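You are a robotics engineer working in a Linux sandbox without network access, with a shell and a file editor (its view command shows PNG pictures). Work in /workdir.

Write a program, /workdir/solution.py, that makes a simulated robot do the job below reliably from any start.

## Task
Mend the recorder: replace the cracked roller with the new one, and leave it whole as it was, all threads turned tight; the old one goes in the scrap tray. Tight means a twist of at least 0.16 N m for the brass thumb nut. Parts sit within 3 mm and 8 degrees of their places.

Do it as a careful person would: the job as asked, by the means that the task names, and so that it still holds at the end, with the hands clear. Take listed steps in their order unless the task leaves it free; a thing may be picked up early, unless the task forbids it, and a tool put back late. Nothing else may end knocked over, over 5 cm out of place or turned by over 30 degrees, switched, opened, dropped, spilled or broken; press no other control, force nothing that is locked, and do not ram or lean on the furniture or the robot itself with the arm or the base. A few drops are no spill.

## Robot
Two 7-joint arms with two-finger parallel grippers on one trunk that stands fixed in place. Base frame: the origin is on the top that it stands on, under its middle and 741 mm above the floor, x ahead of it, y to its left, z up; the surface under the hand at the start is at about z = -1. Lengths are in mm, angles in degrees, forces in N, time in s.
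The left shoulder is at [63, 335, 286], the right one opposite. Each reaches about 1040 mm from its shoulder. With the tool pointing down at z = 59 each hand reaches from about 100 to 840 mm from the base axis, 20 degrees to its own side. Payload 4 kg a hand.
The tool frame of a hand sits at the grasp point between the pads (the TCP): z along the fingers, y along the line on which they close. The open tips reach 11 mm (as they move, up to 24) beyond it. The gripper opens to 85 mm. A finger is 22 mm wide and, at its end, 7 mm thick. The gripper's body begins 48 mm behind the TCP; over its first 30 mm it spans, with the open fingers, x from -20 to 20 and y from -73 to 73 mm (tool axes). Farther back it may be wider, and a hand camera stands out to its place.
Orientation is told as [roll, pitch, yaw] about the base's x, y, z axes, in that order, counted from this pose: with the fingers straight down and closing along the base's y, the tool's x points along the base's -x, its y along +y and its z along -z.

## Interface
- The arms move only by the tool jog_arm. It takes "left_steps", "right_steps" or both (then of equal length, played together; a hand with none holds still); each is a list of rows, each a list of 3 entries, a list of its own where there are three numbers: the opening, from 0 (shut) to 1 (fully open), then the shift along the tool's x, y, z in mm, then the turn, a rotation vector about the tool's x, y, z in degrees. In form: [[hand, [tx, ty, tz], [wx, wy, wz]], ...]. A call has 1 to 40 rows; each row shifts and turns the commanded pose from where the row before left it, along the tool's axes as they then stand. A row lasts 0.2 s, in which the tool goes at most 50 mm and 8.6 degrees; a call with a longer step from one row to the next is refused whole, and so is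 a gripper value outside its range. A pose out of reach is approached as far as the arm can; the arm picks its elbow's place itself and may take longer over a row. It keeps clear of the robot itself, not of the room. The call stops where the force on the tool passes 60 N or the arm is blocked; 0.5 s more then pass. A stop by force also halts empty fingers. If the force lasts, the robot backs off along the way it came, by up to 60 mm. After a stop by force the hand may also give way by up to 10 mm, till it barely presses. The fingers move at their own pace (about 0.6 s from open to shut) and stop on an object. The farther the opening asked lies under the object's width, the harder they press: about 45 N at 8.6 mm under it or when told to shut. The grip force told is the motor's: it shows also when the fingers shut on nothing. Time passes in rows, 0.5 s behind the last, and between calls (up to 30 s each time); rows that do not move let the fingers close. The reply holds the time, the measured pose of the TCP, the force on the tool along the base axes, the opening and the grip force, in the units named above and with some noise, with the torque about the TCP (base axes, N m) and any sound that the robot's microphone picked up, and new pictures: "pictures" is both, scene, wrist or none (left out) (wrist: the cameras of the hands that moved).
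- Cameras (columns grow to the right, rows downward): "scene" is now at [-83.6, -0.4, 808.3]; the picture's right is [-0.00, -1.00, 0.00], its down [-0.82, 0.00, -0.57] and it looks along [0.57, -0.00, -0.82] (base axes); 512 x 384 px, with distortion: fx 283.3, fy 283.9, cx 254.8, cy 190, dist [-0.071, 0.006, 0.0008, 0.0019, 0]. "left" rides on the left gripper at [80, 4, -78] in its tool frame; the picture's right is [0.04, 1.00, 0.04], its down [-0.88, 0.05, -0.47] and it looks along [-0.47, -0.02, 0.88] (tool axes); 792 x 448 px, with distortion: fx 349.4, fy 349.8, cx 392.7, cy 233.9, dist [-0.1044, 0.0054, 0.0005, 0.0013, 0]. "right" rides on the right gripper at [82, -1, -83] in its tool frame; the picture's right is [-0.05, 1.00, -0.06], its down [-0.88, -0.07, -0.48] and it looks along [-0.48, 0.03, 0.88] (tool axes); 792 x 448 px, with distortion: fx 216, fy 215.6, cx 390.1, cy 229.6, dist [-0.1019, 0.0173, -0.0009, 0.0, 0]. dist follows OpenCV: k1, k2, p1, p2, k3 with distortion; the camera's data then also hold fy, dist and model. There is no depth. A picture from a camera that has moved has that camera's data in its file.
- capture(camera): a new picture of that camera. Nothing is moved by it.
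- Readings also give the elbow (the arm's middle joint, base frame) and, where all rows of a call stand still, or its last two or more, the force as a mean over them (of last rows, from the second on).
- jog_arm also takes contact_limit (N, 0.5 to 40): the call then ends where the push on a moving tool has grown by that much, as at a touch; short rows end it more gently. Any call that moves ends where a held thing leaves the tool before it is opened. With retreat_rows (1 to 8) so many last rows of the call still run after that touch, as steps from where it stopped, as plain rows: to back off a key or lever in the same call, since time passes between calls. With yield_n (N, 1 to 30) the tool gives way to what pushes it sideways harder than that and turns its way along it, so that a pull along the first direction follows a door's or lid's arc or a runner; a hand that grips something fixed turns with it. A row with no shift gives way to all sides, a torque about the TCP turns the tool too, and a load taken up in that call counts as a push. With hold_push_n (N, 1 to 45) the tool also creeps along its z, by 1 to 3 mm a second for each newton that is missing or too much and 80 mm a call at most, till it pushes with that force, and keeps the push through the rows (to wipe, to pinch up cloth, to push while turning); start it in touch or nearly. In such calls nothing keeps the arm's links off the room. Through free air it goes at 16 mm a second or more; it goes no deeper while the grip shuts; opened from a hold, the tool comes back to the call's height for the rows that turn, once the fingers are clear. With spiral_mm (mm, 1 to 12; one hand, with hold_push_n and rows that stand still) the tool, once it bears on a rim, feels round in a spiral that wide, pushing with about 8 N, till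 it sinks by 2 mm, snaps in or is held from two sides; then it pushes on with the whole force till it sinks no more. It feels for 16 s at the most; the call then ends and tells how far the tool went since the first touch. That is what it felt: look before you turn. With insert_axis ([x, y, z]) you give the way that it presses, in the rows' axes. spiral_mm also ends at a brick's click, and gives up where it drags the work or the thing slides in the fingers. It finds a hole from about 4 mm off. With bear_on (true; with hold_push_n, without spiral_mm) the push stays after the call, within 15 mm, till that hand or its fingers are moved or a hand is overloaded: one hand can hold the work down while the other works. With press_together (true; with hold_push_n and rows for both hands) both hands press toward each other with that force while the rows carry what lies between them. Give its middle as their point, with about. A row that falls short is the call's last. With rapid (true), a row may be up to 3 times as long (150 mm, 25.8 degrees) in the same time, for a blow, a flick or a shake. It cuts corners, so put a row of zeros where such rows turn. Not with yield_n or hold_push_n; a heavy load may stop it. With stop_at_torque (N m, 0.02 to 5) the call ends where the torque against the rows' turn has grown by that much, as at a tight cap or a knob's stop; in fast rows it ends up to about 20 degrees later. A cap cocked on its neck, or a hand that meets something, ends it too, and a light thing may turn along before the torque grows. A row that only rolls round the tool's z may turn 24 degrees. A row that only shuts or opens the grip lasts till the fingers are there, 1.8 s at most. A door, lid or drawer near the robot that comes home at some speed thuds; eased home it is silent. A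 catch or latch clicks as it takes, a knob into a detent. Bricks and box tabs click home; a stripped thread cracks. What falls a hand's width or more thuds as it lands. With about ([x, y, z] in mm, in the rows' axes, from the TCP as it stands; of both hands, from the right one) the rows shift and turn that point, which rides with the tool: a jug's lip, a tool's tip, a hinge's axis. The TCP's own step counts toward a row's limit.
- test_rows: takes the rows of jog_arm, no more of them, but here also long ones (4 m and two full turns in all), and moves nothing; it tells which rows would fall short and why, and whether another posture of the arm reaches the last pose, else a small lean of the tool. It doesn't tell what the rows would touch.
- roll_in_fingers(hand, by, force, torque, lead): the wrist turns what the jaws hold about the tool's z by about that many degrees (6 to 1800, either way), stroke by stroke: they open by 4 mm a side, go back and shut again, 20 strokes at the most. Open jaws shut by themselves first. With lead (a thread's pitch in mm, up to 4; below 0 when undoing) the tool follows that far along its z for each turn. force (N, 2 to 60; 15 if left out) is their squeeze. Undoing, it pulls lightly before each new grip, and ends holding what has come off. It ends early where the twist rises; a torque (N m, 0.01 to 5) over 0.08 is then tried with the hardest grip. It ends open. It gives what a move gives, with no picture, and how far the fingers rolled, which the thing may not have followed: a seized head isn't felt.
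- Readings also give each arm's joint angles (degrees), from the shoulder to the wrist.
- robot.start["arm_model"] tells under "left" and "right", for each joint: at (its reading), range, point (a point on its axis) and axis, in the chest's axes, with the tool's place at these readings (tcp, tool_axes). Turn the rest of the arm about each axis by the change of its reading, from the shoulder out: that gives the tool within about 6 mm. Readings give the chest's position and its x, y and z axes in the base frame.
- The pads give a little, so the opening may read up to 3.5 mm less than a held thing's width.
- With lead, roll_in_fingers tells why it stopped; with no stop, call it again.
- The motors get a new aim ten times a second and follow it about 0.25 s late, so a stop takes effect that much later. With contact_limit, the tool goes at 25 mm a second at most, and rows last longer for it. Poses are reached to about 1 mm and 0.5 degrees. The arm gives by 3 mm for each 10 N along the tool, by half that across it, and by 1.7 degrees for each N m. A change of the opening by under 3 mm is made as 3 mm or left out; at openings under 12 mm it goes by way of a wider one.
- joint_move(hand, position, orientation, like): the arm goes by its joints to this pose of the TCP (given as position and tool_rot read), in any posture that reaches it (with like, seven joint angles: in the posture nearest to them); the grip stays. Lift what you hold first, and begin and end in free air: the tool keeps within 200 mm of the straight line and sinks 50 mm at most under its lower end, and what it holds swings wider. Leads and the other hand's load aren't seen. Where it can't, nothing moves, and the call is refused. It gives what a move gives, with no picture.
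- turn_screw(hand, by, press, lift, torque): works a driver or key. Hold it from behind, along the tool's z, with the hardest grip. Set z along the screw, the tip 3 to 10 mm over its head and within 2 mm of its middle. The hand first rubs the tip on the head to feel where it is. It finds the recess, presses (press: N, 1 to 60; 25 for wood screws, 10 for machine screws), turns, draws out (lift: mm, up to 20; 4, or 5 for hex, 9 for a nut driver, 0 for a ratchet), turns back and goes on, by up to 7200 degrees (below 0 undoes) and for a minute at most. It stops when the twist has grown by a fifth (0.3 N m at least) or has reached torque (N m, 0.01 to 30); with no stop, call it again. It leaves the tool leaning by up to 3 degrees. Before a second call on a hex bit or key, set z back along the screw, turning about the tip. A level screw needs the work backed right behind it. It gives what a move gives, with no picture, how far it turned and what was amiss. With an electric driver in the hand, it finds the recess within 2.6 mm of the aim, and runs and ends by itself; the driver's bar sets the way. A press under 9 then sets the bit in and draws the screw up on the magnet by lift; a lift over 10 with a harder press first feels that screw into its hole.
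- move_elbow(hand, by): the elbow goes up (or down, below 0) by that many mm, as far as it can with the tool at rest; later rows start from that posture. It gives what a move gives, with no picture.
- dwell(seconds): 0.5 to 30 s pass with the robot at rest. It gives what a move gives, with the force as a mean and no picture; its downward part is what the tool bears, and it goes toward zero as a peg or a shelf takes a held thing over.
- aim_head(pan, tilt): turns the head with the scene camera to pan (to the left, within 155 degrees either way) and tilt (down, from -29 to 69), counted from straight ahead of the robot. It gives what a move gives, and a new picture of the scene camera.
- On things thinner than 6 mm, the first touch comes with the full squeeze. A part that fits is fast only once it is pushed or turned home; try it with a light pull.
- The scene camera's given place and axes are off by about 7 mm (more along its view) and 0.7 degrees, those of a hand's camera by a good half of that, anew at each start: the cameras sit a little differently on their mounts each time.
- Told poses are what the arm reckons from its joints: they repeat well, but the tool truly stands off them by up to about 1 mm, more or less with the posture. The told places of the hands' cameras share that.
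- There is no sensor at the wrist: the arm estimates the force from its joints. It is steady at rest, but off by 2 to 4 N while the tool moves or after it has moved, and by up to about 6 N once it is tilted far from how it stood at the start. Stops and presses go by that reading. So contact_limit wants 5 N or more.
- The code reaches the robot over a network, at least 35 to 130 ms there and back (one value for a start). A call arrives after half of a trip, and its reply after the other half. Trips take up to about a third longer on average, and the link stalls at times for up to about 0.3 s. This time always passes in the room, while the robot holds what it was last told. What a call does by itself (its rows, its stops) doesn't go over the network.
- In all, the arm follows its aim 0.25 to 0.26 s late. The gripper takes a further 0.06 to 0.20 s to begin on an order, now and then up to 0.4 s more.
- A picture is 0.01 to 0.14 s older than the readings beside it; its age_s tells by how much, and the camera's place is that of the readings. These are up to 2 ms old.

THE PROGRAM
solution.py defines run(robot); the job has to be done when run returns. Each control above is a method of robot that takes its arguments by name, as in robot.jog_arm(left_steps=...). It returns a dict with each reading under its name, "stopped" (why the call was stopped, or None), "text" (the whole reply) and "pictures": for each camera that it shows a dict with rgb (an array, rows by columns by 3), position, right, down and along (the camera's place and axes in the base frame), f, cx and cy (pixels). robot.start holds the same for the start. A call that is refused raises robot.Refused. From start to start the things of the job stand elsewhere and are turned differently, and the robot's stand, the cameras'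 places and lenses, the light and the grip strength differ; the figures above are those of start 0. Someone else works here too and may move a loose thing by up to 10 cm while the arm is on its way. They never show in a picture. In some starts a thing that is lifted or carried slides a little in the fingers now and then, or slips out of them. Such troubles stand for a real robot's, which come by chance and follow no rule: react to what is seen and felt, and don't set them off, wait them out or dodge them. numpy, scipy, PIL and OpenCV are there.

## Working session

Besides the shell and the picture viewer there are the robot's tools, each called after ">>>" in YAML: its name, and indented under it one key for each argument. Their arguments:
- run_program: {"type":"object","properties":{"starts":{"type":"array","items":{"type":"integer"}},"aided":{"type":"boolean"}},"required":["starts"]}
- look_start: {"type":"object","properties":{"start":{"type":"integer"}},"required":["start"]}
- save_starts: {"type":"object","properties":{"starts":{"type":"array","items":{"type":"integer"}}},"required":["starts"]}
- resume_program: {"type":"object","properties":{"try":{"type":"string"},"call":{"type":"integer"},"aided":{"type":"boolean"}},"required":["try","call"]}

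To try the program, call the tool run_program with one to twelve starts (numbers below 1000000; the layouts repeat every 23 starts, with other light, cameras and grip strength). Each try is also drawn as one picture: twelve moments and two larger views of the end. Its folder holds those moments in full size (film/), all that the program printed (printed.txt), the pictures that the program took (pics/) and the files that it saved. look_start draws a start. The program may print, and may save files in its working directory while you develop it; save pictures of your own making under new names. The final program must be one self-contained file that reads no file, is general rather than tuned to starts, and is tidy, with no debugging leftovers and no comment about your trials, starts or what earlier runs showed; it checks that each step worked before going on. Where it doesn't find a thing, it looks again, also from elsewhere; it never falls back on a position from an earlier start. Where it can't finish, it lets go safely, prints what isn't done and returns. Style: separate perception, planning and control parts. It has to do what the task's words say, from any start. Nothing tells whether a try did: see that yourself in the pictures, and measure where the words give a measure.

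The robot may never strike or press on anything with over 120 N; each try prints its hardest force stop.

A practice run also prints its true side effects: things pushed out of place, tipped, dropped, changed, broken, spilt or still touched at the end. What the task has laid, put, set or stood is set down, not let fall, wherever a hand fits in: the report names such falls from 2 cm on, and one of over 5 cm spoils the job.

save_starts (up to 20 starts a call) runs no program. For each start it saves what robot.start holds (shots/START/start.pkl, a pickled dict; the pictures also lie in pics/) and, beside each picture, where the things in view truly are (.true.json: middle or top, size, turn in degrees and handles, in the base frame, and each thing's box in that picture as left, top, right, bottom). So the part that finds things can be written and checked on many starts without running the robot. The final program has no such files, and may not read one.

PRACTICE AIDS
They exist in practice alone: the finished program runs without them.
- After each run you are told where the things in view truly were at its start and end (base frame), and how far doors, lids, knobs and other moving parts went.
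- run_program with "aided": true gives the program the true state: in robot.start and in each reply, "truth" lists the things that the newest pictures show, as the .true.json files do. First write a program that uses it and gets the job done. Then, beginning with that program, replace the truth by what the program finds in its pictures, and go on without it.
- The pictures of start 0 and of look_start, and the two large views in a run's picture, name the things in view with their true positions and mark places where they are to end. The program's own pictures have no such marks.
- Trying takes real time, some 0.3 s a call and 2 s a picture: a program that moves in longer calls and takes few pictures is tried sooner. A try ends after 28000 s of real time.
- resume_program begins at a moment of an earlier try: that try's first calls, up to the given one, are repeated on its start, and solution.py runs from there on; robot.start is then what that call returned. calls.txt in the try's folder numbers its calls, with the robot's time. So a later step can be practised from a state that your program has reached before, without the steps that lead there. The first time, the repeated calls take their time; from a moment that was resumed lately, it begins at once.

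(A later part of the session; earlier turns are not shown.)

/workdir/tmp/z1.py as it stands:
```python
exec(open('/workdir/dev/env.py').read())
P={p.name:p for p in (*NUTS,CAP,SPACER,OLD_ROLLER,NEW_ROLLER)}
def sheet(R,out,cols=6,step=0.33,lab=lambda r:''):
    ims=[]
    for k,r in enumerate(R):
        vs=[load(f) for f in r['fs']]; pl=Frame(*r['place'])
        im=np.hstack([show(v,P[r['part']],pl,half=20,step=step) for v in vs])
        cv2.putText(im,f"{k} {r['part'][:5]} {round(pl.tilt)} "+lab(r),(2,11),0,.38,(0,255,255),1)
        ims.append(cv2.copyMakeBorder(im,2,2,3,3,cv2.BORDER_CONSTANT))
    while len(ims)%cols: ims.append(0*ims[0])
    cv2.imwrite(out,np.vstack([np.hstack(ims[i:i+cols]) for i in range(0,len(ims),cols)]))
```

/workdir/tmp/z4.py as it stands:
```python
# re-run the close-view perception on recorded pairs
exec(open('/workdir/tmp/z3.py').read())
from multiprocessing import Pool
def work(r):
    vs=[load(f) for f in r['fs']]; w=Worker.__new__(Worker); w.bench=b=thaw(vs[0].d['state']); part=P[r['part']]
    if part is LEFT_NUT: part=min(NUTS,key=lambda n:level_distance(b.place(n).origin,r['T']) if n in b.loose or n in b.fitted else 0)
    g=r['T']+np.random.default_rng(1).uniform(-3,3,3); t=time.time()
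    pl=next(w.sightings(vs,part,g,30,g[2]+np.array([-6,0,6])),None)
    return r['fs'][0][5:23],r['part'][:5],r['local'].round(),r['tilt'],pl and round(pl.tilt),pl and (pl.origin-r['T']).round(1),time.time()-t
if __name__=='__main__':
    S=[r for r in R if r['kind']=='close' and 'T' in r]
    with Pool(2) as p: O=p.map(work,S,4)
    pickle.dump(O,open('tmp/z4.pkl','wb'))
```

```bash
cd /workdir && sed -n 1,330p dev/src/e_job.py
```

```text
class Worker:
    """Both hands at the bench: finds things, and takes and sets down parts."""

    # Yaw from the recorder's, height, and slopes ahead and aside of the views that set up a hand's camera.
    COVER_VIEWS = [(70, 150, 0.25, -0.3), (20, 150, 0.25, 0.4), (20, 145, 0.25, -0.4), (65, 145, 0.7, 0.0),
                   (110, 145, 0.6, 0.0), (160, 145, 0.25, 0.4), (160, 150, 0.25, -0.4), (110, 145, 0.25, 0.3)]
    # The points around the recorder, as u and v, over which a thing is looked for.
    ROUND = [(-230, -30), (-130, 100), (60, 100), (0, -30), (230, -30), (-370, 0), (370, 0), (-190, -130), (190, -130)]

    def __init__(self, robot):
        self.robot = robot
        readings = dict(robot.start)
        self.hands = self.left, self.right = [Hand(robot, side, readings) for side in ("left", "right")]
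        self.bench = self.first_deck = None

    # Getting about

    def other(self, hand):
        return self.right if hand is self.left else self.left

    def hand_for(self, point, goal=None):
        """The hand for work at a point: one that also reaches the goal, if there is one, else the nearer."""
        def merit(hand):
            able = [self.bench.can_work(hand.arm, each) for each in (point, goal) if each is not None]
            return all(able), hand.arm.spare_reach(point)
        return max(self.hands, key=merit)

    def hand_at(self, point):
        """The hand for fine work at a point: the left one, by which the recorder is measured, if it reaches."""
        return self.left if self.bench.can_work(self.left.arm, point) else self.hand_for(point)

    def travel(self, hand, pose):
        """Takes the hand to a pose: straight if that way is clear, else over the top of everything."""
        self.other(hand).withdraw()
        shift, turn = pose.position - hand.position, hand.turn_to(*pose)
        way = [Pose(hand.position + k * shift, hand.attitude + k * turn) for k in np.linspace(0, 1, 25)]
        if hand.load or self.bench.rooms(way, hand.opening).min() < 10 or np.linalg.norm(shift) > 120:
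            hand.rise_to(self.bench.safe_z)
            hand.move(*pose.raised(max(self.bench.safe_z - pose.position[2], 0)))
        if np.linalg.norm(pose.position - hand.position) > 2 or max(abs(hand.turn_to(*pose))) > 2:
            hand.move(*pose)

    def look_from(self, hand, pose):
        self.travel(hand, pose)
        return hand.look()

    # Finding the recorder

    def spot_recorder(self):
        area = Grid(Frame([550, 0, 90]), 550, 300, 4)
        for aim in (None, (0, 45), (25, 50), (-25, 50)):
            reply = self.robot.aim_head(pan=aim[0], tilt=aim[1]) if aim else self.robot.capture(camera="scene")
            if recorder := find_recorder(View(reply["pictures"]["scene"]), area):
                return recorder
        raise Trouble("the recorder is not to be seen")

    def feel_cover(self):
        """Places the recorder by a look at its cover and a touch on it; gives that view."""
        bench, hand = self.bench, self.left
        for turn, height in ((105, 220), (75, 200), (120, 240)):
            view = self.look_from(hand, hand.arm.viewpoint(bench.recorder.origin, bench.recorder.yaw + turn, height))
            if (corners := find_stripes(view, bench.recorder, 55, 9)) is not None:
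                break
        else:
            raise Setback("the head cover is not to be seen")
        middle, yaw = corners.mean(0), bearing(corners[2] - corners[0])
        hand.grip(0)
        self.travel(hand, Pose(middle + 50 * UP, (0, 0, yaw + 90)))
        if not hand.feel_to(middle[2], 1.0):
            raise Setback("the head cover is not to be felt")
        bench.recorder = Frame(at_height(middle, hand.z - tip_length(0)), yaw, bench.scale)
        hand.rise_to(bench.safe_z)
        return view

    def view_cover(self, hand):
        recorder = self.bench.recorder
        hand.grip(FULL_OPENING)
        poses = [hand.arm.viewpoint(recorder.origin, recorder.yaw + turn, *place) for turn, *place in self.COVER_VIEWS]
        return [self.look_from(hand, pose) for pose in poses if hand.arm.reaches(pose)]

    def view_deck(self):
        recorder = self.bench.recorder
        return self.look_from(self.left, self.left.arm.viewpoint(recorder.at(0, 15, DECK_W), recorder.yaw + 100, 185))

    def get_bearings(self):
        """Finds the recorder, sets up both hand cameras on its cover and maps the mat on either side of it."""
        left, right = self.hands
        self.free_hands()
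        self.bench = Bench(self.spot_recorder())
        views = [self.feel_cover(), *self.view_cover(left)]
        mount, recorder, agreeing = calibrate(views, self.bench.recorder, [20, 20, 0.05, 5, 0.1])
        DEV.frame('recorder', recorder, mount, agreeing)  #DEV
        if agreeing < 5:
            raise Setback("the views of the head cover do not agree")
        left.mount, self.bench = mount, Bench(recorder)
        self.first_deck = self.view_deck(), recorder
        self.map_mat(left)
        right.mount, seen, _ = calibrate(self.view_cover(right), recorder, [0.7, 0.7, 0.05, 0.3, 0.002])
        right.bias = right.bias + seen.origin - recorder.origin
        DEV.frame('right', seen, right.mount, _)  #DEV
        self.map_mat(right)

    def check_recorder(self):
        """Measures anew where the recorder stands."""
        for _ in range(5):
            guess = self.bench.recorder
            found = follow_recorder(self.view_deck(), guess, *self.first_deck)
            rough = found or self.spot_recorder()
            self.bench.recorder = Frame(at_height(rough.origin, guess.origin[2]), rough.yaw, guess.scale)
            DEV.follow(found, guess)  #DEV
            if found and level_distance(found.origin, guess.origin) < 2:
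                return
        raise Trouble("the recorder cannot be placed again")

    # Finding loose things

    def survey(self, hand, *points):
        """Views of the table around each of these points, as far as the hand can get them."""
        poses = [hand.arm.overview(at_height(point, self.bench.mat_z), 290) for point in points]
        hand.rise_to(self.bench.safe_z)
        hand.grip(FULL_OPENING)
        return [self.look_from(hand, pose) for pose in poses if pose]

    def map_mat(self, hand):
        """Notes the bare places of the mat on this hand's side of the recorder."""
        bench, side = self.bench, hand.arm.sign
        beside_case = (abs(bench.mat.u - 190 * side) < 40) & (abs(bench.mat.v) < 60)
        for view in self.survey(hand, bench.recorder.at(240 * side, -30)):
            bench.bare |= find_mat(view, bench.mat, beside_case) & (side * bench.mat.u > 130)

    def view_twice(self, point):
        """Two views of the table around a point, from places side by side, or None. Notes the wooden block in them."""
        bench, hand = self.bench, self.hand_for(point)
        around = Frame(at_height(point, bench.mat_z + BLOCK_HEIGHT), hand.arm.easy_yaw(point), bench.scale)
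        views = self.survey(hand, around.at(20, -40), around.at(20, 40))
        if len(views) < 2:
            return None
        bench.block = find_oblong(views, around, 130, BLOCK_HALF, WOOD_COLOUR) or bench.block
        DEV.slabs(bench)  #DEV
        return views

    def round_of_table(self):
        return [self.bench.recorder.at(u, v) for u, v in self.ROUND]

    def find_tray(self):
        """Looks where the tray is now, till it is seen from straight above; gives those views."""
        bench = self.bench
        for point in ([bench.tray.origin] if bench.tray else []) + self.round_of_table():
            for _ in range(3):
                views, rim = self.view_twice(point), Frame(at_height(point, bench.mat_z + TRAY_HEIGHT))
                tray = views and find_oblong(views, rim, 170, TRAY_HALF, TRAY_COLOUR)
                if not tray:
                    break
                if level_distance(tray.origin, point) < 30:
                    bench.tray = tray
                    DEV.slabs(bench)  #DEV
                    return views
                point = tray.origin
        raise Trouble("the scrap tray is nowhere to be seen")

    def sightings(self, views, part, near, radius, levels):
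        """The frames of what may be a loose part, with its middle within a radius of a point and at one of these levels."""
        bench = self.bench
        tops = [bench.recorder.moved_to(at_height(near, z + part.height / 2)) for z in levels]
        if part is COVER:
            found = filter(None, (find_cover(views, top, radius, 87) for top in tops[1::3]))
            return (top.moved_to(top.at(0, 0, -part.height / 2)) for top in found)
        grids = [Grid(top, radius, radius, 1.5) for top in tops]
        return find_parts(views, part, grids, partial(bench.may_lie_at, part))

    def inspect(self, hand, part, guess):
        """Measures a loose part from close by and notes its place; tells whether it is there."""
        bench = self.bench
        for poses in plan_close_views(bench, hand.arm, part, guess):
            hand.grip(bench.opening(part))
            views = [self.look_from(hand, pose) for pose in poses]
            place = next(self.sightings(views, part, guess.origin, 30, guess.origin[2] + np.array([-6, 0, 6])), None)
            DEV.found('close', part, place, guess.origin)  #DEV
            if place:
                break
        else:
            return False
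        bench.note_loose(part, place)
        if bench.stands_on_mat(part):  # the mat's height is better known than the depth that the views give
            top, eye = place.origin + bench.scale * part.height / 2 * UP, views[0].position
            top = eye + (top - eye) * (bench.mat_z + bench.scale * part.height - eye[2]) / (top[2] - eye[2])
            bench.note_loose(part, Frame(at_height(top, bench.standing_z(part)), place.yaw, bench.scale))
        return True

    def search(self, part, points):
        """Looks for a loose part around each point in turn and notes its place; tells whether it was found."""
        levels = np.arange(self.bench.level(TABLE_W), self.bench.level(15), 6) + part.height / 2
        for point in points:
            if views := self.view_twice(point):
                DEV.found('search', part, None, point)  #DEV
                for guess in self.sightings(views, part, point, 160, levels):
                    DEV.found(' lead', part, guess, point)  #DEV
                    if self.inspect(self.hand_for(guess.origin), part, guess):
                        return True
        return False

    def feel_rise(self, part):
        """How far above its seat a part stands on its post, by a touch on its top; None if it is not there."""
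        bench = self.bench
        top = bench.seat(part).at(0, 0, part.height / 2)
        hand, pose = self.hand_at(top), Pose(top + tip_length(10) * UP, (0, 0, bench.recorder.yaw + 90))
        self.travel(hand, pose.raised(part.lift + 4))
        hand.grip(10)
        hand.settle(*pose.raised(part.lift))
        touched = hand.feel_to(pose.position[2] + 7, 4) or hand.feel_to(pose.position[2] - 9)
        rise = hand.z - pose.position[2]
        hand.shift(part.lift * UP, 8)
        DEV.felt(part, touched, rise, bench)  #DEV
        return rise if touched and rise > -2.5 else None

    def locate(self, part):
        """Finds out where a part has got to: near its last place, on its post, or anywhere on the table."""
        bench = self.bench
        near = bench.place(part).origin
        seen = self.search(part, [near])
        if not seen or level_distance(bench.place(part).origin, bench.seat(part).origin) < 3:
            if (rise := self.feel_rise(part)) is not None:
                bench.note_fitted(part, max(rise, 0.0))
            elif not (seen or self.search(part, sorted(self.round_of_table(), key=partial(level_distance, near)))):
                raise Trouble(f"the {part.name} is nowhere to be seen")

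    # Handling parts

    def take_hold(self, hand, part):
        """Comes down over a part and shuts on it."""
        bench = self.bench
        plan = seat_grasp(bench, part) if part in bench.fitted else plan_grasp(bench, hand.arm, part, bench.loose[part])
        if plan is None:
            raise Setback("the fingers cannot get at it")
        grasp, opening = plan
        hand.grip(opening)
        above = grasp.raised(part.half_height(bench.place(part).tilt) + 10)
        self.travel(hand, above.raised(12))
        hand.settle(*above)
        blocked = hand.feel_to(grasp.position[2], 3) and hand.z > grasp.position[2] + 2.5
        if not blocked:
            hand.settle(*grasp)
        if blocked or not hand.seize(part, bench.place(part)):
            DEV.p('pick failed', blocked, hand.width, hand.position - grasp.position)  #DEV
            bench.missed_grasps.append(grasp)
            self.let_go(hand, part, opening)
            raise Setback("the fingers did not get hold of it")
        DEV.held('picked', hand)  #DEV

    def lift(self, hand):
        """Lifts the load gently; tells whether it came."""
        if hand.feel_to(hand.z + hand.load.part.lift, 1.5 if hand.load.part in (*NUTS, CAP) else 4):
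            return False
        self.bench.forget(hand.load.part)
        return True

    def let_go(self, hand, part, opening=None):
        hand.load = None
        hand.grip(opening or self.bench.opening(part))
        hand.shift((part.height / 2 + 18) * UP, 8)

    def pick_up(self, hand, part):
        """Takes a part from where it is; tells whether it sits squarely in the fingers."""
        if part in self.bench.loose and not self.inspect(hand, part, self.bench.loose[part]):
            raise Setback("it is not where it was")
        stood = part in self.bench.fitted or self.bench.stands_on_mat(part)
        self.take_hold(hand, part)
        if not self.lift(hand):
            raise Setback("it sticks")
        return stood and abs(hand.load.lean) < 2 and np.linalg.norm(hand.load.offset - grasp_offset(part)) < 2.5

    def set_down(self, hand, ground, pose):
        """Stands the load on a point of the ground, by touch."""
        bench, part, z = self.bench, hand.load.part, pose.position[2]
        self.travel(hand, pose.raised(32))
        touched = hand.feel_to(z + 6, 5) or hand.feel_to(z - 15)
        DEV.p('set down', part.name, bench.recorder.to_local(ground)[:2], np.round(pose.attitude), touched, hand.position - pose.position)  #DEV
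        if not touched or hand.z > z + 4 + part.height / 5:
            bench.bare[bench.mat_around(ground, 20)] = False
            raise Setback("the ground is not where it should be")
        bench.note_loose(part, bench.recorder.moved_to(ground + bench.scale * part.height / 2 * UP))
        self.let_go(hand, part)

    def park(self, hand, goal=None):
        """Sets the load down on the mat, where a hand can take it that reaches its goal, or else its seat."""
        goal = self.bench.seat(hand.load.part).origin if goal is None else goal
        next_hand = hand if self.bench.can_work(hand.arm, goal) else self.other(hand)
        plan = plan_parking(self.bench, hand.arm, hand.load, next_hand.arm)
        if plan is None:
            raise Trouble(f"there is no free place for the {hand.load.part.name}")
        self.set_down(hand, *plan)

    def fetch(self, part, goal):
        """Gets a part squarely into a hand that reaches the goal, and gives that hand."""
        for _ in range(5):
            spot = self.bench.place(part).origin
            hand = self.hand_for(spot, goal)
            if self.pick_up(hand, part) and self.bench.can_work(hand.arm, goal):
                return hand
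            self.park(hand, goal)
        raise Setback("it cannot be set upright")

    def free_hands(self):
        """Sets down what the hands hold and takes them out of the way."""
        for hand in self.hands:
            if hand.load and self.lift(hand):
                self.park(hand)
            elif hand.load:
                self.let_go(hand, hand.load.part)
        for hand in self.hands:
            hand.withdraw()


# ======================================================================================================================
# The job
# ======================================================================================================================

class Repair(Worker):
    """The steps of the repair. Each checks its result, and can begin again from wherever its part has got to."""

    def find_supplies(self):
        self.find_tray()
        if not self.search(NEW_ROLLER, self.round_of_table()):
            raise Trouble("the new roller is nowhere to be seen")

    def take_off(self, part):
        """Gets a part that nothing holds off the recorder."""
        spot = self.bench.place(part).origin
        if spot[2] > self.bench.level(DECK_W) - 25:
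            self.pick_up(hand := self.hand_at(spot), part)
```

```bash
cd /workdir && sed -n 331,600p dev/src/e_job.py
```

```text
            self.park(hand)

    def turn_nut(self, hand, nut, angle, squeeze, **options):
        """Takes a new hold on a nut, with the wrist wound up for a full stroke, and turns it."""
        bench = self.bench
        (position, _), opening = seat_grasp(bench, nut)
        hand.grip(opening)
        hand.roll(-hand.turn_to(position, (0, 0, hand.arm.easy_yaw(position) + np.sign(angle) * STROKE / 2))[2])
        hand.settle(position, (0, 0, hand.attitude[2]))
        if not hand.seize(nut, bench.place(nut), squeeze):
            self.let_go(hand, nut)
            raise Setback("it is not on its stud")
        hand.roll(angle, **options)
        bench.note_fitted(nut, float(np.clip(bench.fitted[nut] - THREAD_PITCH * angle / 360, 0, THREAD_LENGTH)))

    def unscrew(self, nut):
        if nut not in self.bench.fitted:
            return self.take_off(nut)
        hand = self.hand_at(self.bench.seat(nut).origin)
        self.take_hold(hand, nut)
        for count in range(20):
            self.turn_nut(hand, nut, -STROKE, FIRM if 0 < count < 10 else HARD)
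            if self.bench.fitted[nut] == THREAD_LENGTH and self.lift(hand):
                DEV.p('off after', count + 1)  #DEV
                self.park(hand)
                return hand.withdraw()
        raise Setback("it does not come off")

    @contextmanager
    def holding_down(self, hand):
        """Keeps the recorder down with this hand's fingertips on the deck, beside the spindle."""
        recorder, side = self.bench.recorder, hand.arm.sign
        outward = side * heading(recorder.yaw)
        hold = Pose.bringing(tip_length(0) * UP, recorder.at(CAP.seat[0] + 32 * side, 29, DECK_W),
                             (25 * side, 0, recorder.yaw + 90))
        hand.grip(0)
        hand.repose(hold.position + 130 * UP + 100 * outward, hold.attitude)
        relief = np.zeros(3)
        try:
            hand.move(*hold.raised(65))
            hand.move(*hold.raised(20), step=10)
            hand.zero_force()
            if not hand.feel_to(hold.position[2] - 8):
                raise Setback("the deck is not to be felt")
            relief = hand.bear(33)
            yield
        finally:
            hand.shift(relief, 8)
            hand.rise_to(self.bench.safe_z)
            hand.shift(60 * UP + 100 * outward)
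            hand.withdraw()

    def pull_off(self, cap):
        """Pulls the cap off with the arm slanted, for strength, while the other hand holds the recorder down."""
        bench = self.bench
        if cap not in bench.fitted:
            return self.take_off(cap)
        hand = max(self.hands, key=lambda each: each.arm.spare_reach(bench.seat(cap).at(8, 0)))
        attitude = (0, 42, bench.recorder.yaw + 90 - 90 * hand.arm.sign)
        grasp = Pose.bringing([-4.3, 0, 19.8], bench.place(cap).origin, attitude)
        self.other(hand).withdraw()
        hand.grip(bench.opening(cap))
        hand.rise_to(bench.safe_z + 60)
        hand.repose(*grasp.raised(130), elbow_out=True)
        hand.move(*grasp.raised(45))
        hand.set_elbow(500)
        hand.settle(*grasp.raised(35))
        if hand.feel_to(grasp.position[2], 4):
            raise Setback("something is in the way")
        hand.settle(*grasp)
        with self.holding_down(self.other(hand)):
            hand.zero_force()
            if hand.seize(cap, bench.place(cap), HARD):
                relief = hand.bear(-52)
                DEV.p('pull', hand.side, relief, hand.z - grasp.position[2])  #DEV
                if "pop" not in hand.sounds and hand.z < grasp.position[2] + 5:
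                    hand.shift(relief, 8)
                    hand.load = None
        if not hand.load:
            self.let_go(hand, cap)
            raise Setback("it does not come off")
        bench.forget(cap)
        DEV.held('pulled', hand)  #DEV
        hand.rise_to(bench.safe_z + 20)
        hand.set_elbow(700)
        self.park(hand)
        hand.withdraw()

    def scrap(self, roller):
        bench = self.bench
        self.find_tray()
        floor = at_height(bench.tray.origin, bench.mat_z + TRAY_FLOOR)
        hand = self.fetch(roller, floor)
        pose = plan_release(bench, hand.arm, hand.load, floor)
        if pose is None:
            raise Setback("there is no room for the hand at the tray")
        self.set_down(hand, floor, pose)
        place = next(self.sightings(self.find_tray(), roller, floor, 60, floor[2] + np.array([0, 6, 12])), None)
        DEV.found('in tray', roller, place, floor)  #DEV
        if np.any(abs(bench.tray.to_local((place or bench.place(roller)).origin)[:2]) > TRAY_HALF):
            raise Setback("it is not in the tray")

    def put_on(self, part, rise=0.0):
        """Slides a part down its post till it rests so far above its seat; gives the hand, which still holds it."""
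        bench = self.bench
        hand = self.fetch(part, bench.seat(part).origin)
        home = Pose.bringing(hand.load.offset, bench.seat(part, rise).origin, seat_attitude(bench, part))
        z = home.position[2]
        self.travel(hand, home.raised(part.lift - rise + 6))
        hand.settle(*home.raised(part.lift - rise))
        DEV.held('over the post', hand)  #DEV
        bench.note_fitted(part, rise)
        touched = hand.feel_to(z - 12)
        DEV.p('put on', part.name, touched, hand.position - home.position)  #DEV
        if hand.z > z + max(2.2, part.height / 5):
            hand.jog([hand.row()] * 5, hold_push_n=6, spiral_mm=3)
            touched = hand.feel_to(z - 12)
            DEV.p('spiral', part.name, touched, hand.position - home.position)  #DEV
        if not touched or hand.z > z + 1 + part.height / 4:
            raise Setback("it does not go on")
        return hand

    def leave(self, hand, part):
        self.let_go(hand, part)
        hand.withdraw()

    def check_seated(self, part):
        self.check_recorder()
        rise = self.feel_rise(part)
        if rise is None or rise > 2:
            raise Setback("it is not down in its seat")
        self.bench.note_fitted(part, 0.0)

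    def fit(self, part):
        self.leave(self.put_on(part), part)
        if part is COVER:  # the small parts sit too snugly in the fingers for their touch-down to mislead
            self.check_seated(part)

    def press_home(self, cap):
        """Presses on the cap with the shut fingers; tells whether it clicked."""
        top = self.bench.place(cap).at(0, 0, cap.height / 2)
        hand, press = self.hand_for(top), Pose(top + tip_length(0) * UP, (0, 0, self.bench.recorder.yaw + 90))
        self.travel(hand, press.raised(15))
        hand.grip(0)
        hand.settle(*press.raised(10))
        hand.zero_force()
        hand.sounds = ""
        if hand.feel_to(press.position[2] - 9) and "snap" not in hand.sounds:
            hand.shift(hand.bear(52), 8)
        hand.shift(15 * UP, 8)
        return "snap" in hand.sounds

    def press_on(self, cap):
        clicked = False
        if self.bench.fitted.get(cap, np.inf) > 3:
            self.let_go(hand := self.put_on(cap, 1.0), cap)
            clicked = "snap" in hand.sounds
        if not (clicked or self.press_home(cap)):
            self.take_hold(hand := self.hand_at(self.bench.seat(cap).origin), cap)
            if self.lift(hand):
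                raise Setback("it does not click on")
        self.free_hands()
        self.check_seated(cap)

    def start_thread(self, nut):
        hand = self.put_on(nut, THREAD_LENGTH)
        for _ in range(2):
            self.turn_nut(hand, nut, STROKE, FIRM, step=12, hold_push_n=5)
        if self.lift(hand):
            raise Setback("its thread does not catch")
        self.leave(hand, nut)

    def screw_on(self, nut):
        """Runs a nut down till the pads slip round it, and grips harder till they do so at a high enough torque."""
        bench, hand = self.bench, self.hand_at(self.bench.seat(nut).origin)
        if bench.fitted.get(nut, THREAD_LENGTH) > THREAD_LENGTH - 1:
            self.start_thread(nut)
            self.check_recorder()
        self.take_hold(hand, nut)
        while bench.fitted[nut] > 0.5:
            self.turn_nut(hand, nut, STROKE, LIGHT)
        squeeze = LIGHT
        for count in range(10):
            self.turn_nut(hand, nut, STROKE - 80, squeeze)
            torque = np.convolve(hand.torques(28), np.ones(8) / 8, "valid").max()
            hand.grip(bench.opening(nut))
            torque -= hand.torques(12).mean()  # what the open hand reads is the arm's own error
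            DEV.p('twist', count, squeeze, round(torque, 3))  #DEV
            if torque > (1.3 if squeeze == HARD else 2) * TIGHT:
                self.leave(hand, nut)
                return self.check_seated(nut)
            if torque > 0.7 * TIGHT or count > 2:
                squeeze = min(1.4 * squeeze, HARD)
        raise Setback("it does not get tight")

    def persist(self, step, *parts):
        """Does a step; after a setback it finds out how things stand and begins that step again."""
        for attempt in range(8):
            try:
                if attempt:
                    self.free_hands()
                for part in parts:
                    self.check_recorder()
                    if attempt:
                        self.locate(part)
                return step(*parts)
            except Slip as slip:
                setback = slip
                self.bench.note_loose(*parts, self.bench.recorder.moved_to(at_height(slip.position, self.bench.mat_z)))
            except (Setback, self.robot.Refused) as error:
                setback = error
            DEV.setback(setback)  #DEV
        raise Trouble(setback)

    def give_up(self):
        """Leaves the hands empty and clear, whatever has happened."""
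        with suppress(Trouble, self.robot.Refused):
            self.free_hands()
        for hand in self.hands:
            with suppress(Trouble, self.robot.Refused):
                if hand.load:
                    hand.feel_to(self.bench.level(TABLE_W), 4)
                    self.let_go(hand, hand.load.part)
                hand.withdraw()

    def mend(self):
        steps = [(self.get_bearings,), (self.find_supplies,), *((self.unscrew, nut) for nut in NUTS),
                 (self.take_off, COVER), (self.pull_off, CAP), (self.take_off, SPACER), (self.scrap, OLD_ROLLER),
                 (self.fit, NEW_ROLLER), (self.fit, SPACER), (self.press_on, CAP), (self.fit, COVER),
                 *((self.screw_on, nut) for nut in NUTS), (self.free_hands,)]
        steps = DEV.resume(self, steps)  #DEV
        try:
            while steps:
                DEV.mark(self, steps)  #DEV
                self.persist(*steps[0])
                steps.pop(0)
        except Trouble as trouble:
            names = [" the ".join([step.__name__.replace("_", " "), *(part.name for part in parts)])
                     for step, *parts in steps]
            print(f"Could not {names[0]}: {trouble}. Not done: {', '.join(names)}.")
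            DEV.post_mortem()  #DEV
            self.give_up()
        else:
            print("The new roller is in, the recorder is whole again and the cracked roller is in the scrap tray.")


def run(robot):
    robot = DEV.attach(robot)  #DEV
    Repair(robot).mend()
```

```bash
cd /workdir && cat tmp/z5.py; echo ------; cat tmp/z6.py; echo -----; cat tmp/z3.py; echo ----; cat dev/exp_drop3.py; ls runs | tail -30; df -h . | tail -1
```

```text
exec(open('/workdir/tmp/z4.py').read().split("if __name__")[0])
def work2(r):
    if r['kind']=='close': return work(r)
    vs=[load(f) for f in r['fs']]; w=Worker.__new__(Worker); w.bench=b=thaw(vs[0].d['state']); part=P[r['part']]; t=time.time()
    if part is LEFT_NUT: part=min(NUTS,key=lambda n:level_distance(b.place(n).origin,r['T']) if n in b.loose or n in b.fitted else 0)
    c=np.mean([v.position+v.axes[2]*(b.mat_z-v.position[2])/v.axes[2,2] for v in vs],0); pl=None; k=0
    for x in w.sightings(vs,part,c,160,np.arange(b.level(TABLE_W),b.level(15),6)+part.height/2):
        if np.linalg.norm(x.origin-r['T'])<15: pl=x; break
        k+=1
    return r['fs'][0][5:23],r['part'][:5],r['local'].round(),r['tilt'],pl and round(pl.tilt),pl and (pl.origin-r['T']).round(1),time.time()-t,k
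if __name__=='__main__':
    S=[r for r in R if 'T' in r and eval(sys.argv[1])]
    if len(sys.argv)>2: S=uniq(S)
    with Pool(2) as p: O=p.map(work2,S,1)
    from collections import defaultdict
    D=defaultdict(list)
    for r,o in zip(S,O): D[(o[0][:11],o[1],*(o[2]/12).round().astype(int)*12,o[3]//20*20)].append(r['kind'][0].upper() if o[4] is not None else r['kind'][0])
    print(Counter(sum(D.values(),[])))
    for k,v in D.items():
        if ''.join(v).upper()!=''.join(v): print(*k,''.join(v))
------
exec(open('/workdir/tmp/z1.py').read())
import re
def pair(d,n):
    fs=[f for f in sorted(glob.glob(d+'/v*.pkl')) if int(f.split('/v')[-1][:4])<=n]; return fs[-2:]
def rec(d,n,part,local=None,radius=30):
    fs=pair(d,n); vs=[load(f) for f in fs]; b=thaw(vs[0].d['state'])
    if local is None:
        l=[l for l in open(d+'/notes.txt') if l.startswith(f'{n} ') and 'close' in l][0]; local=eval(re.search(r'array\((\[[^]]*\])',l).group(1))
    pl=measure_part(vs,part,Frame(b.recorder.to_base(local),scale=b.scale)); print(d[9:],n,part.name,b.recorder.to_local(DEBUG['place'].origin).round(),bool(pl),DEBUG['parts'].round(2).tolist())
    return dict(fs=fs,part=part.name,place=DEV.fr(DEBUG['place']))
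-----
exec(open('/workdir/tmp/z1.py').read())
from collections import Counter
R=sum([pickle.load(open(f,'rb')) for f in sorted(glob.glob('tmp/g_*.pkl'))],[])
R=[r for r in R if r['poss'] and not r['seat']]
for r in R: r['ok']=r['err']<9; r.setdefault('kind','search')
def col(part,g): return g['body'][0]-tones(part.colour)[0], deviation(tints(g['body']),tints(tones(part.colour)))
def line(r):
    part=P[r['part']]; usual=tones(part.hub_colour)-tones(part.colour)
    return f"{r['kind'][0]} {r['part'][:5]} {r['near'][:10]:10s} "+' | '.join(' '.join(f'{x:5.2f}' for x in (np.percentile(g['edge'],20),g['mis'],*col(part,g),(g['hub']-g['body'])[0],deviation(g['hub']-g['body'],usual),(g['bore']-g['hub'])[0],g['facing'])) for g in r['g'])
def outlined(g): return g['whole'] and np.percentile(g['edge'],20)>.1
def shows(part,g):
    usual=tones(part.hub_colour)-tones(part.colour); hb=g['hub']-g['body']; fac=abs(g['facing'])
    hub=hb[0]>0.6*usual[0]-.4 and deviation(hb,usual)<.9+np.linalg.norm(usual)
    return resembles(g['body'],part.colour) and g['mis']<.3 and np.percentile(g['edge'],20)>.2 and (hub or fac<.3)
def face(part,g): return abs(g['facing'])>.4 and (g['mis']<.08 if part is CAP else (g['bore']-g['hub'])[0]<-.25)
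def rule(r,sure):
    part=P[r['part']]; G=r['g']
    return all(map(outlined,G)) and any(shows(part,g) and (face(part,g) or not sure and abs(g['facing'])<.6) for g in G)
GLINT=(255,250,170)
def colour_ok(part,g):
    t=np.median(g['inner'],0)
    return resembles(t,part.colour) or part in NUTS and resembles(t,GLINT)
def hub_ok(part,g):
    usual=tones(part.hub_colour)-tones(part.colour); hb=g['hub']-g['body']
    return hb[0]>0.6*usual[0]-.4 and deviation(hb,usual)<1.3+np.linalg.norm(usual) or abs(g['facing'])<.6
def E(g): return np.percentile(g['edge'],20)
def bore(g): return abs(g['facing'])>.6 and (g['bore']-g['hub'])[0]<-.4
def rule(r,e1=.08,m1=.3,e2=.6,m2=.2,e0=.05):
    part=P[r['part']]; G=r['g']
    if not all(g['whole'] and E(g)>e0 and colour_ok(part,g) for g in G): return 0
    if any(bore(g) and hub_ok(part,g) and E(g)>e1 and g['mis']<m1 for g in G) : return 2
    return int(all(hub_ok(part,g) and E(g)>e2 and g['mis']<m2 for g in G))
def report(**k):
  for kind in ('search','close'):
    for ok in (True,False):
        print(kind,ok,[(p[:5],len(S),*np.bincount([rule(r,**k) for r in S],minlength=3)[1:].tolist()) for p in P if (S:=[r for r in R if r['part']==p and r['ok']==ok and r['kind']==kind])])
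def uniq(S):
    seen=set(); T=[]
    for r in S:
        k=(r['fs'][0][:20],r['part'],r['kind'],tuple((r['local']/8).round()))
        if k not in seen: seen.add(k); T.append(r)
    return T
def E(g): return np.percentile(g['edge'],20)/(g['rms']/np.sqrt(g['mis'])+.05)
def bore(g,f=.45): return abs(g['facing'])>f and (g['bore']-g['hub'])[0]<-.3
def rule(r,e0=.25,e1=.4,m1=.35,e2=.9,m2=.25,f=.45):
    part=P[r['part']]; G=r['g']
    if not all(g['whole'] and E(g)>e0 and colour_ok(part,g) for g in G): return 0
    if any(bore(g,f) and hub_ok(part,g) and E(g)>e1 and g['mis']<m1 for g in G) : return 2
    return int(all(hub_ok(part,g) and E(g)>e2 and g['mis']<m2 for g in G))
R=[r for r in R if r['ok'] or not(r['err']<25 or r['near'] in TN.values())]
def rule(r,e0=.2,e1=.35,m1=.35,e2=1.1,f=.5):
    part=P[r['part']]; G=r['g']
    if not all(g['whole'] and E(g)>e0 and colour_ok(part,g) for g in G): return 0
    return int(any(hub_ok(part,g) and E(g)>(e1 if bore(g,f) else e2) and g['mis']<m1 for g in G))
----
def EDIT(rep,steps):
    rng=np.random.default_rng(int(abs(rep.left.position).sum()*10)+SEED); lost=set(); out=open('drops.txt','w')
    def say(*a): print(*a,end=' ',file=out,flush=True)
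    inspect0=rep.inspect; where={}
    def inspect(hand,part,guess):
        old=rep.bench.loose.get(part); ok=inspect0(hand,part,guess)
        if ok:
            pl=rep.bench.loose[part]; t=DEV.true(part,pl.origin)
            if not t or np.linalg.norm(t['centre']-pl.origin)>12:
                say('FALSEPOS',DEV.n); old and rep.bench.note_loose(part,old); return False
            say(f't{pl.tilt:.0f}/{t["tilt"]}')
        return ok
    def cycle(part):
        b=rep.bench
        if part in lost: return
        say('\n',DEV.n,part.name); state={'drop':True}
        def step(part):
            start=b.place(part).origin; seat=b.seat(part).origin
            h=rep.fetch(part,seat)
            if state['drop']:
                state['drop']=False; h.rise_to(b.safe_z); k=rng.uniform(0.1,0.95); goal=at_height(seat,b.safe_z); p0=h.position
                if rng.random()<.5: h.move(goal,seat_attitude(b,part)); goal,p0,k=p0,goal,1-k
                d=(goal-p0)*k; n=int(np.linalg.norm(d)/30)+1; rows=[h.row(h.axes.T@d/n) for _ in range(n)]
                h.load=None; h.opening=h.width+5
                for r in rows[-2:]: r[0]=h.opening/85
                h.jog(rows); pos=h.position; h.grip(85); h.shift(60*UP); h.look(); t=DEV.true(part,at_height(pos,b.mat_z))
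                say('@',t and b.recorder.to_local(t['centre']).round().astype(int),t and t['tilt'],'d',t and round(level_distance(t['centre'],pos))); where[part]=t
                raise Slip(pos)
            h.look(); t=DEV.true(part,h.position); say('HELD',(h.axes.T@(np.array(t['centre'])-h.position)-h.load.offset).round(1),t['tilt']); rep.park(h)
        try: rep.persist(step,part)
        except Trouble as e:
            say('LOST',DEV.n,str(e)[-24:]); lost.add(part); rep.give_up()
            if where.get(part): b.note_loose(part,b.recorder.moved_to(where[part]['centre']))
    def on():
        rep.inspect=inspect; sb=DEV.setback
        def setback(e):
            sb(e)
            if not isinstance(e,Slip): say(f'SB{DEV.n}:',str(e)[-22:])
        DEV.setback=setback; s0=rep.search
    def rounds(*parts):
        def drops():
            for p in parts: cycle(p)
        return (drops,)
    def need(*parts):
        def check():
            if any(p in lost and rep.bench.place(p).origin[2]>rep.bench.level(-15) for p in parts): raise Trouble('experiment over')
        return (check,)
    return [*steps[:4],(on,),rounds(*NUTS),need(*NUTS),*steps[4:7],(rep.take_off,OLD_ROLLER),rounds(*(SPACER,CAP,OLD_ROLLER,NEW_ROLLER)*2,*[COVER]*5),steps[-1]]
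SEED=2
038_start47
038_start49
038_start53
038_start56
038_start58
038_start61
038_start66
039_start56
040_start0
040_start10
040_start14
040_start15
040_start16
040_start17
040_start20
040_start4
040_start46
040_start61
040_start7
040_start9
041_start1
041_start11
041_start12
041_start13
041_start18
041_start2
041_start3
041_start5
041_start6
041_start8
/dev/vda        252G   15G   67G  19% /
```

```bash
cd /workdir && cat dev/build.py; cat dev/ed.py; ls dev; cat dev/hook.py | head -220
```

```text
import glob,sys,re
s=''.join(open(f).read() for f in sorted(glob.glob('/workdir/dev/src/*.py')))
if len(sys.argv)>1 and sys.argv[1]=='final': s=''.join(l for l in s.splitlines(True) if not l.rstrip().endswith('#DEV'))
else:
    s+=open('/workdir/dev/hook.py').read()
    for a in sys.argv[1:]:
        if a.endswith('.pkl'):
            import pickle,base64,zlib
            d=pickle.load(open(a,'rb')); d['n']=int(a[-8:-4]); d['deck'][0]['rgb']=d['deck'][0]['rgb'].astype('uint8'); d['readings'].pop('truth',None)
            s+=f"import base64,zlib\nRESUME=pickle.loads(zlib.decompress(base64.b64decode({base64.b64encode(zlib.compress(pickle.dumps(d)))!r})))\nRESUME['deck'][0]['rgb']=RESUME['deck'][0]['rgb'].astype('float32')\n"
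        else: s+=open(a).read()
open('/workdir/solution.py','w').write(s); compile(s,'solution.py','exec'); print(len(s.splitlines()),'lines')
def sub(p,*pairs):
    p='/workdir/dev/src/'+p; s=open(p).read()
    for a,b in zip(pairs[::2],pairs[1::2]):
        assert s.count(a)==1,(s.count(a),a); s=s.replace(a,b)
    open(p,'w').write(s)
audit.py
build.py
cam.py
cap2.py
drops.sh
ed.py
env.py
exp_drop.py
exp_drop2.py
exp_drop3.py
exp_nuts.py
exp_pull.py
hook.py
hook_v1.py
lib0.py
mont.py
notes.sh
ov.py
ov2.py
src
src_v1
src_v2
statics.py


import pickle, time, traceback
DEBUG={'tried':[]}; RESUME=None
def EDIT(rep,steps): return steps
def thaw(d):
    P={p.name:p for p in (*NUTS,COVER,CAP,SPACER,OLD_ROLLER,NEW_ROLLER)}; fr=lambda x:x and Frame(*x)
    b=Bench(fr(d['recorder'])); b.fitted={P[n]:(d['fitted'][n] if isinstance(d['fitted'],dict) else 0.) for n in d['fitted']}; b.loose={P[n]:fr(x) for n,x in d['loose'].items() if n in P}; b.tray=fr(d['tray']); b.block=fr(d['block']); b.bare=d.get('bare',b.bare); b.mat.frame=fr(d['mat'])
    return b
class Spy:
    """development only: counts calls, keeps pictures with the truth"""
    def attach(s,robot,n0=0):
        np.set_printoptions(precision=2,suppress=True,linewidth=200)
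        s._r=robot; s.start=robot.start; s.Refused=robot.Refused; s.n=n0; s.truth=[]; s.t=0; s.log=open('trace.txt','w'); s.notes=open('notes.txt','w'); s.repair=None; s.seen={}
        if RESUME: s.start={**RESUME['readings'],**s.start}; s.n=RESUME['n']
        s.last=dict(s.start)
        return s
    def p(s,*a): print(s.n,round(s.t),*a,file=s.notes,flush=True)
    def true(s,part,near):
        name={'cover':'head cover','cap':'roller cap','spacer':'roller spacer','left nut':'brass thumb nut','right nut':'brass thumb nut'}.get(part.name,part.name)
        return min([t for t in s.truth or [] if t['name']==name],key=lambda t:np.linalg.norm(np.array(t['centre'])-near),default=None)
    def top(s,t): return np.array([*t['centre'][:2],t['foot_top_z'][1]])
    def frame(s,what,F,*a):
        t=s.true(COVER,F.origin)
        s.p(what,F.origin,round(F.yaw,2),round(F.scale,3),t and (s.top(t),t['yaw']),*a)
    def follow(s,found,guess):
        if not found or level_distance(found.origin,guess.origin)>0.5 or abs(found.yaw-guess.yaw)>.3: s.p('follow',found and (found.origin-guess.origin,round(found.yaw-guess.yaw,2)))
    def slabs(s,b):
        t=[t for t in s.truth or [] if t['name']=='scrap tray']
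        now=(b.tray and b.tray.origin[:2],b.block and b.block.origin[:2]); old=s.seen.get('slabs',(None,None)); s.seen['slabs']=now
        if any((x is None)!=(y is None) or x is not None and level_distance(x,y)>4 for x,y in zip(now,old)): s.p('slabs',b.tray and (b.tray.origin[:2],b.tray.yaw),t and (t[0]['centre'],t[0]['yaw']),b.block and b.recorder.to_local(b.block.origin)[:2])
    def found(s,what,part,place,near):
        t=s.true(part,place.origin if place else near); b=s.repair.bench
        s.p(what,part.name,place and (b.recorder.to_local(place.origin).round(),round(place.tilt)),t and ('true',place.origin-t['centre'] if place else b.recorder.to_local(t['centre']).round(),t['tilt']),
            *(() if part is COVER else (len(DEBUG['tried']),)))
        if part is not COVER and not place and what!='search':
            for x in DEBUG['tried'][:1]: s.p('   ',round(x[0],2),x[2].origin,round(x[2].tilt),*x[3])
    def snap(s,h):
        if s.truth: h.look()
    def held(s,what,h):
        s.snap(h); part=h.load.part; t=s.true(part,h.position)
        s.p(what,part.name,h.side[0],'w',h.width,h.load.offset,round(h.load.lean),t and (h.axes.T@(np.array(t['centre'])-h.position)-h.load.offset,t['tilt']))
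    def felt(s,part,touched,rise,b):
        t=s.true(part,b.seat(part).origin); s.p('felt',part.name,touched,round(rise,1),t and (t['centre']-b.seat(part).origin,t['tilt']))
    def setback(s,e): s.p('SETBACK',repr(e),'>'.join(x.name for x in traceback.extract_tb(e.__traceback__)))
    def mark(s,rep,steps):
        s.p('==',15-len(steps),steps[0][0].__name__,*[p.name for p in steps[0][1:]])
        if rep.bench: pickle.dump(dict(s.freeze(rep),left=len(steps),deck=(rep.first_deck[0].__dict__,s.fr(rep.first_deck[1])),readings={k:v for k,v in s.last.items() if k!='pictures'},arms=[h.arm.camera for h in rep.hands],openings=[h.opening for h in rep.hands]),open(f'state{s.n:04d}.pkl','wb'))
    def fr(s,F): return F and (F.origin.tolist(),F.yaw,F.scale,F.tilt)
    def freeze(s,rep):
        b=rep.bench; fr=s.fr
        return dict(recorder=fr(b.recorder),fitted={p.name:r for p,r in b.fitted.items()},loose={p.name:fr(F) for p,F in b.loose.items()},tray=fr(b.tray),block=fr(b.block),bare=b.bare,mat=fr(b.mat.frame),hands=[(h.mount,h.bias) for h in rep.hands])
    def resume(s,rep,steps):
        s.repair=rep
        if RESUME:
            d=RESUME; rep.bench=thaw(d); v=View.__new__(View); v.__dict__=d['deck'][0]; rep.first_deck=v,Frame(*d['deck'][1])
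            for h,(m,b),c,o in zip(rep.hands,d['hands'],d['arms'],d['openings']): h.mount,h.bias,h.arm.camera,h.opening=m,b,c,o
            steps=steps[-d['left']:]
        return EDIT(rep,steps)
    def post_mortem(s):
        s.p('FAILED',[x.name for x in traceback.extract_tb(__import__('sys').exc_info()[2])])
        for h in s.repair.hands: h.look()
        s.capture(camera='scene')
    def __getattr__(s,name):
        f=getattr(s._r,name)
        def call(**k):
            s.n+=1
            try: r=f(**k)
            except Exception as e:
                print(s.n,name,'REFUSED',e,file=s.log,flush=True); raise
            s.last.update(r); s.t=s.last['time_s']
            side=k.get('hand') or ('left' if 'left_steps' in k else 'right' if 'right_steps' in k else None)
            where='>'.join(x.name for x in traceback.extract_stack()[:-1] if x.name not in('run','<module>','jog','<lambda>','main','_run','mend','shift','persist','<listcomp>','_run_module_as_main','_run_code'))[-60:]
            if side:
                g=lambda n:r.get(side+'_'+n)
                extra=[l for l in r['text'].split('\n') if not l.startswith(('left_','right_','chest','head ','time')) and 'joints allow' not in l]
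                extra=[e.replace('the force on the tool changed by as much as was asked','TOUCH').split('; the commanded')[0][:140] for e in extra]
                print(s.n,s.t,where,side[0],g('position'),g('tool_rot'),'F',g('wrist_force'),'T',g('torque')[2],'w',g('grip_width'),g('grasp_force'),'q',[round(x) for x in g('joint angles')],'ez',round(g('elbow')[2]),extra or '',file=s.log,flush=True)
                for e in extra:
                    if 'TOUCH' not in e and 'stops so far' not in e: s.p('  !',where,e)
            else: print(s.n,s.t,where,name,k,file=s.log,flush=True)
            for c,p in (r.get('pictures') or {}).items():
                p=dict(p); p['rgb']=cv2.imencode('.png',np.asarray(p['rgb']))[1]
                h=s.repair and {h.side:h for h in s.repair.hands}.get(c)
                pickle.dump({'pic':p,'truth':r.get('truth'),'p':s.last.get(c+'_position'),'rot':s.last.get(c+'_tool_rot'),'w':s.last.get(c+'_grip_width'),'where':where,'mount':h and h.mount,'bias':h and h.bias,
                             'state':s.repair and s.repair.bench and {k:v for k,v in s.freeze(s.repair).items() if k!='bare'}},open(f'v{s.n:04d}_{c}.pkl','wb'))
                s.truth=r.get('truth')
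            return r
        return call
DEV=Spy()
```

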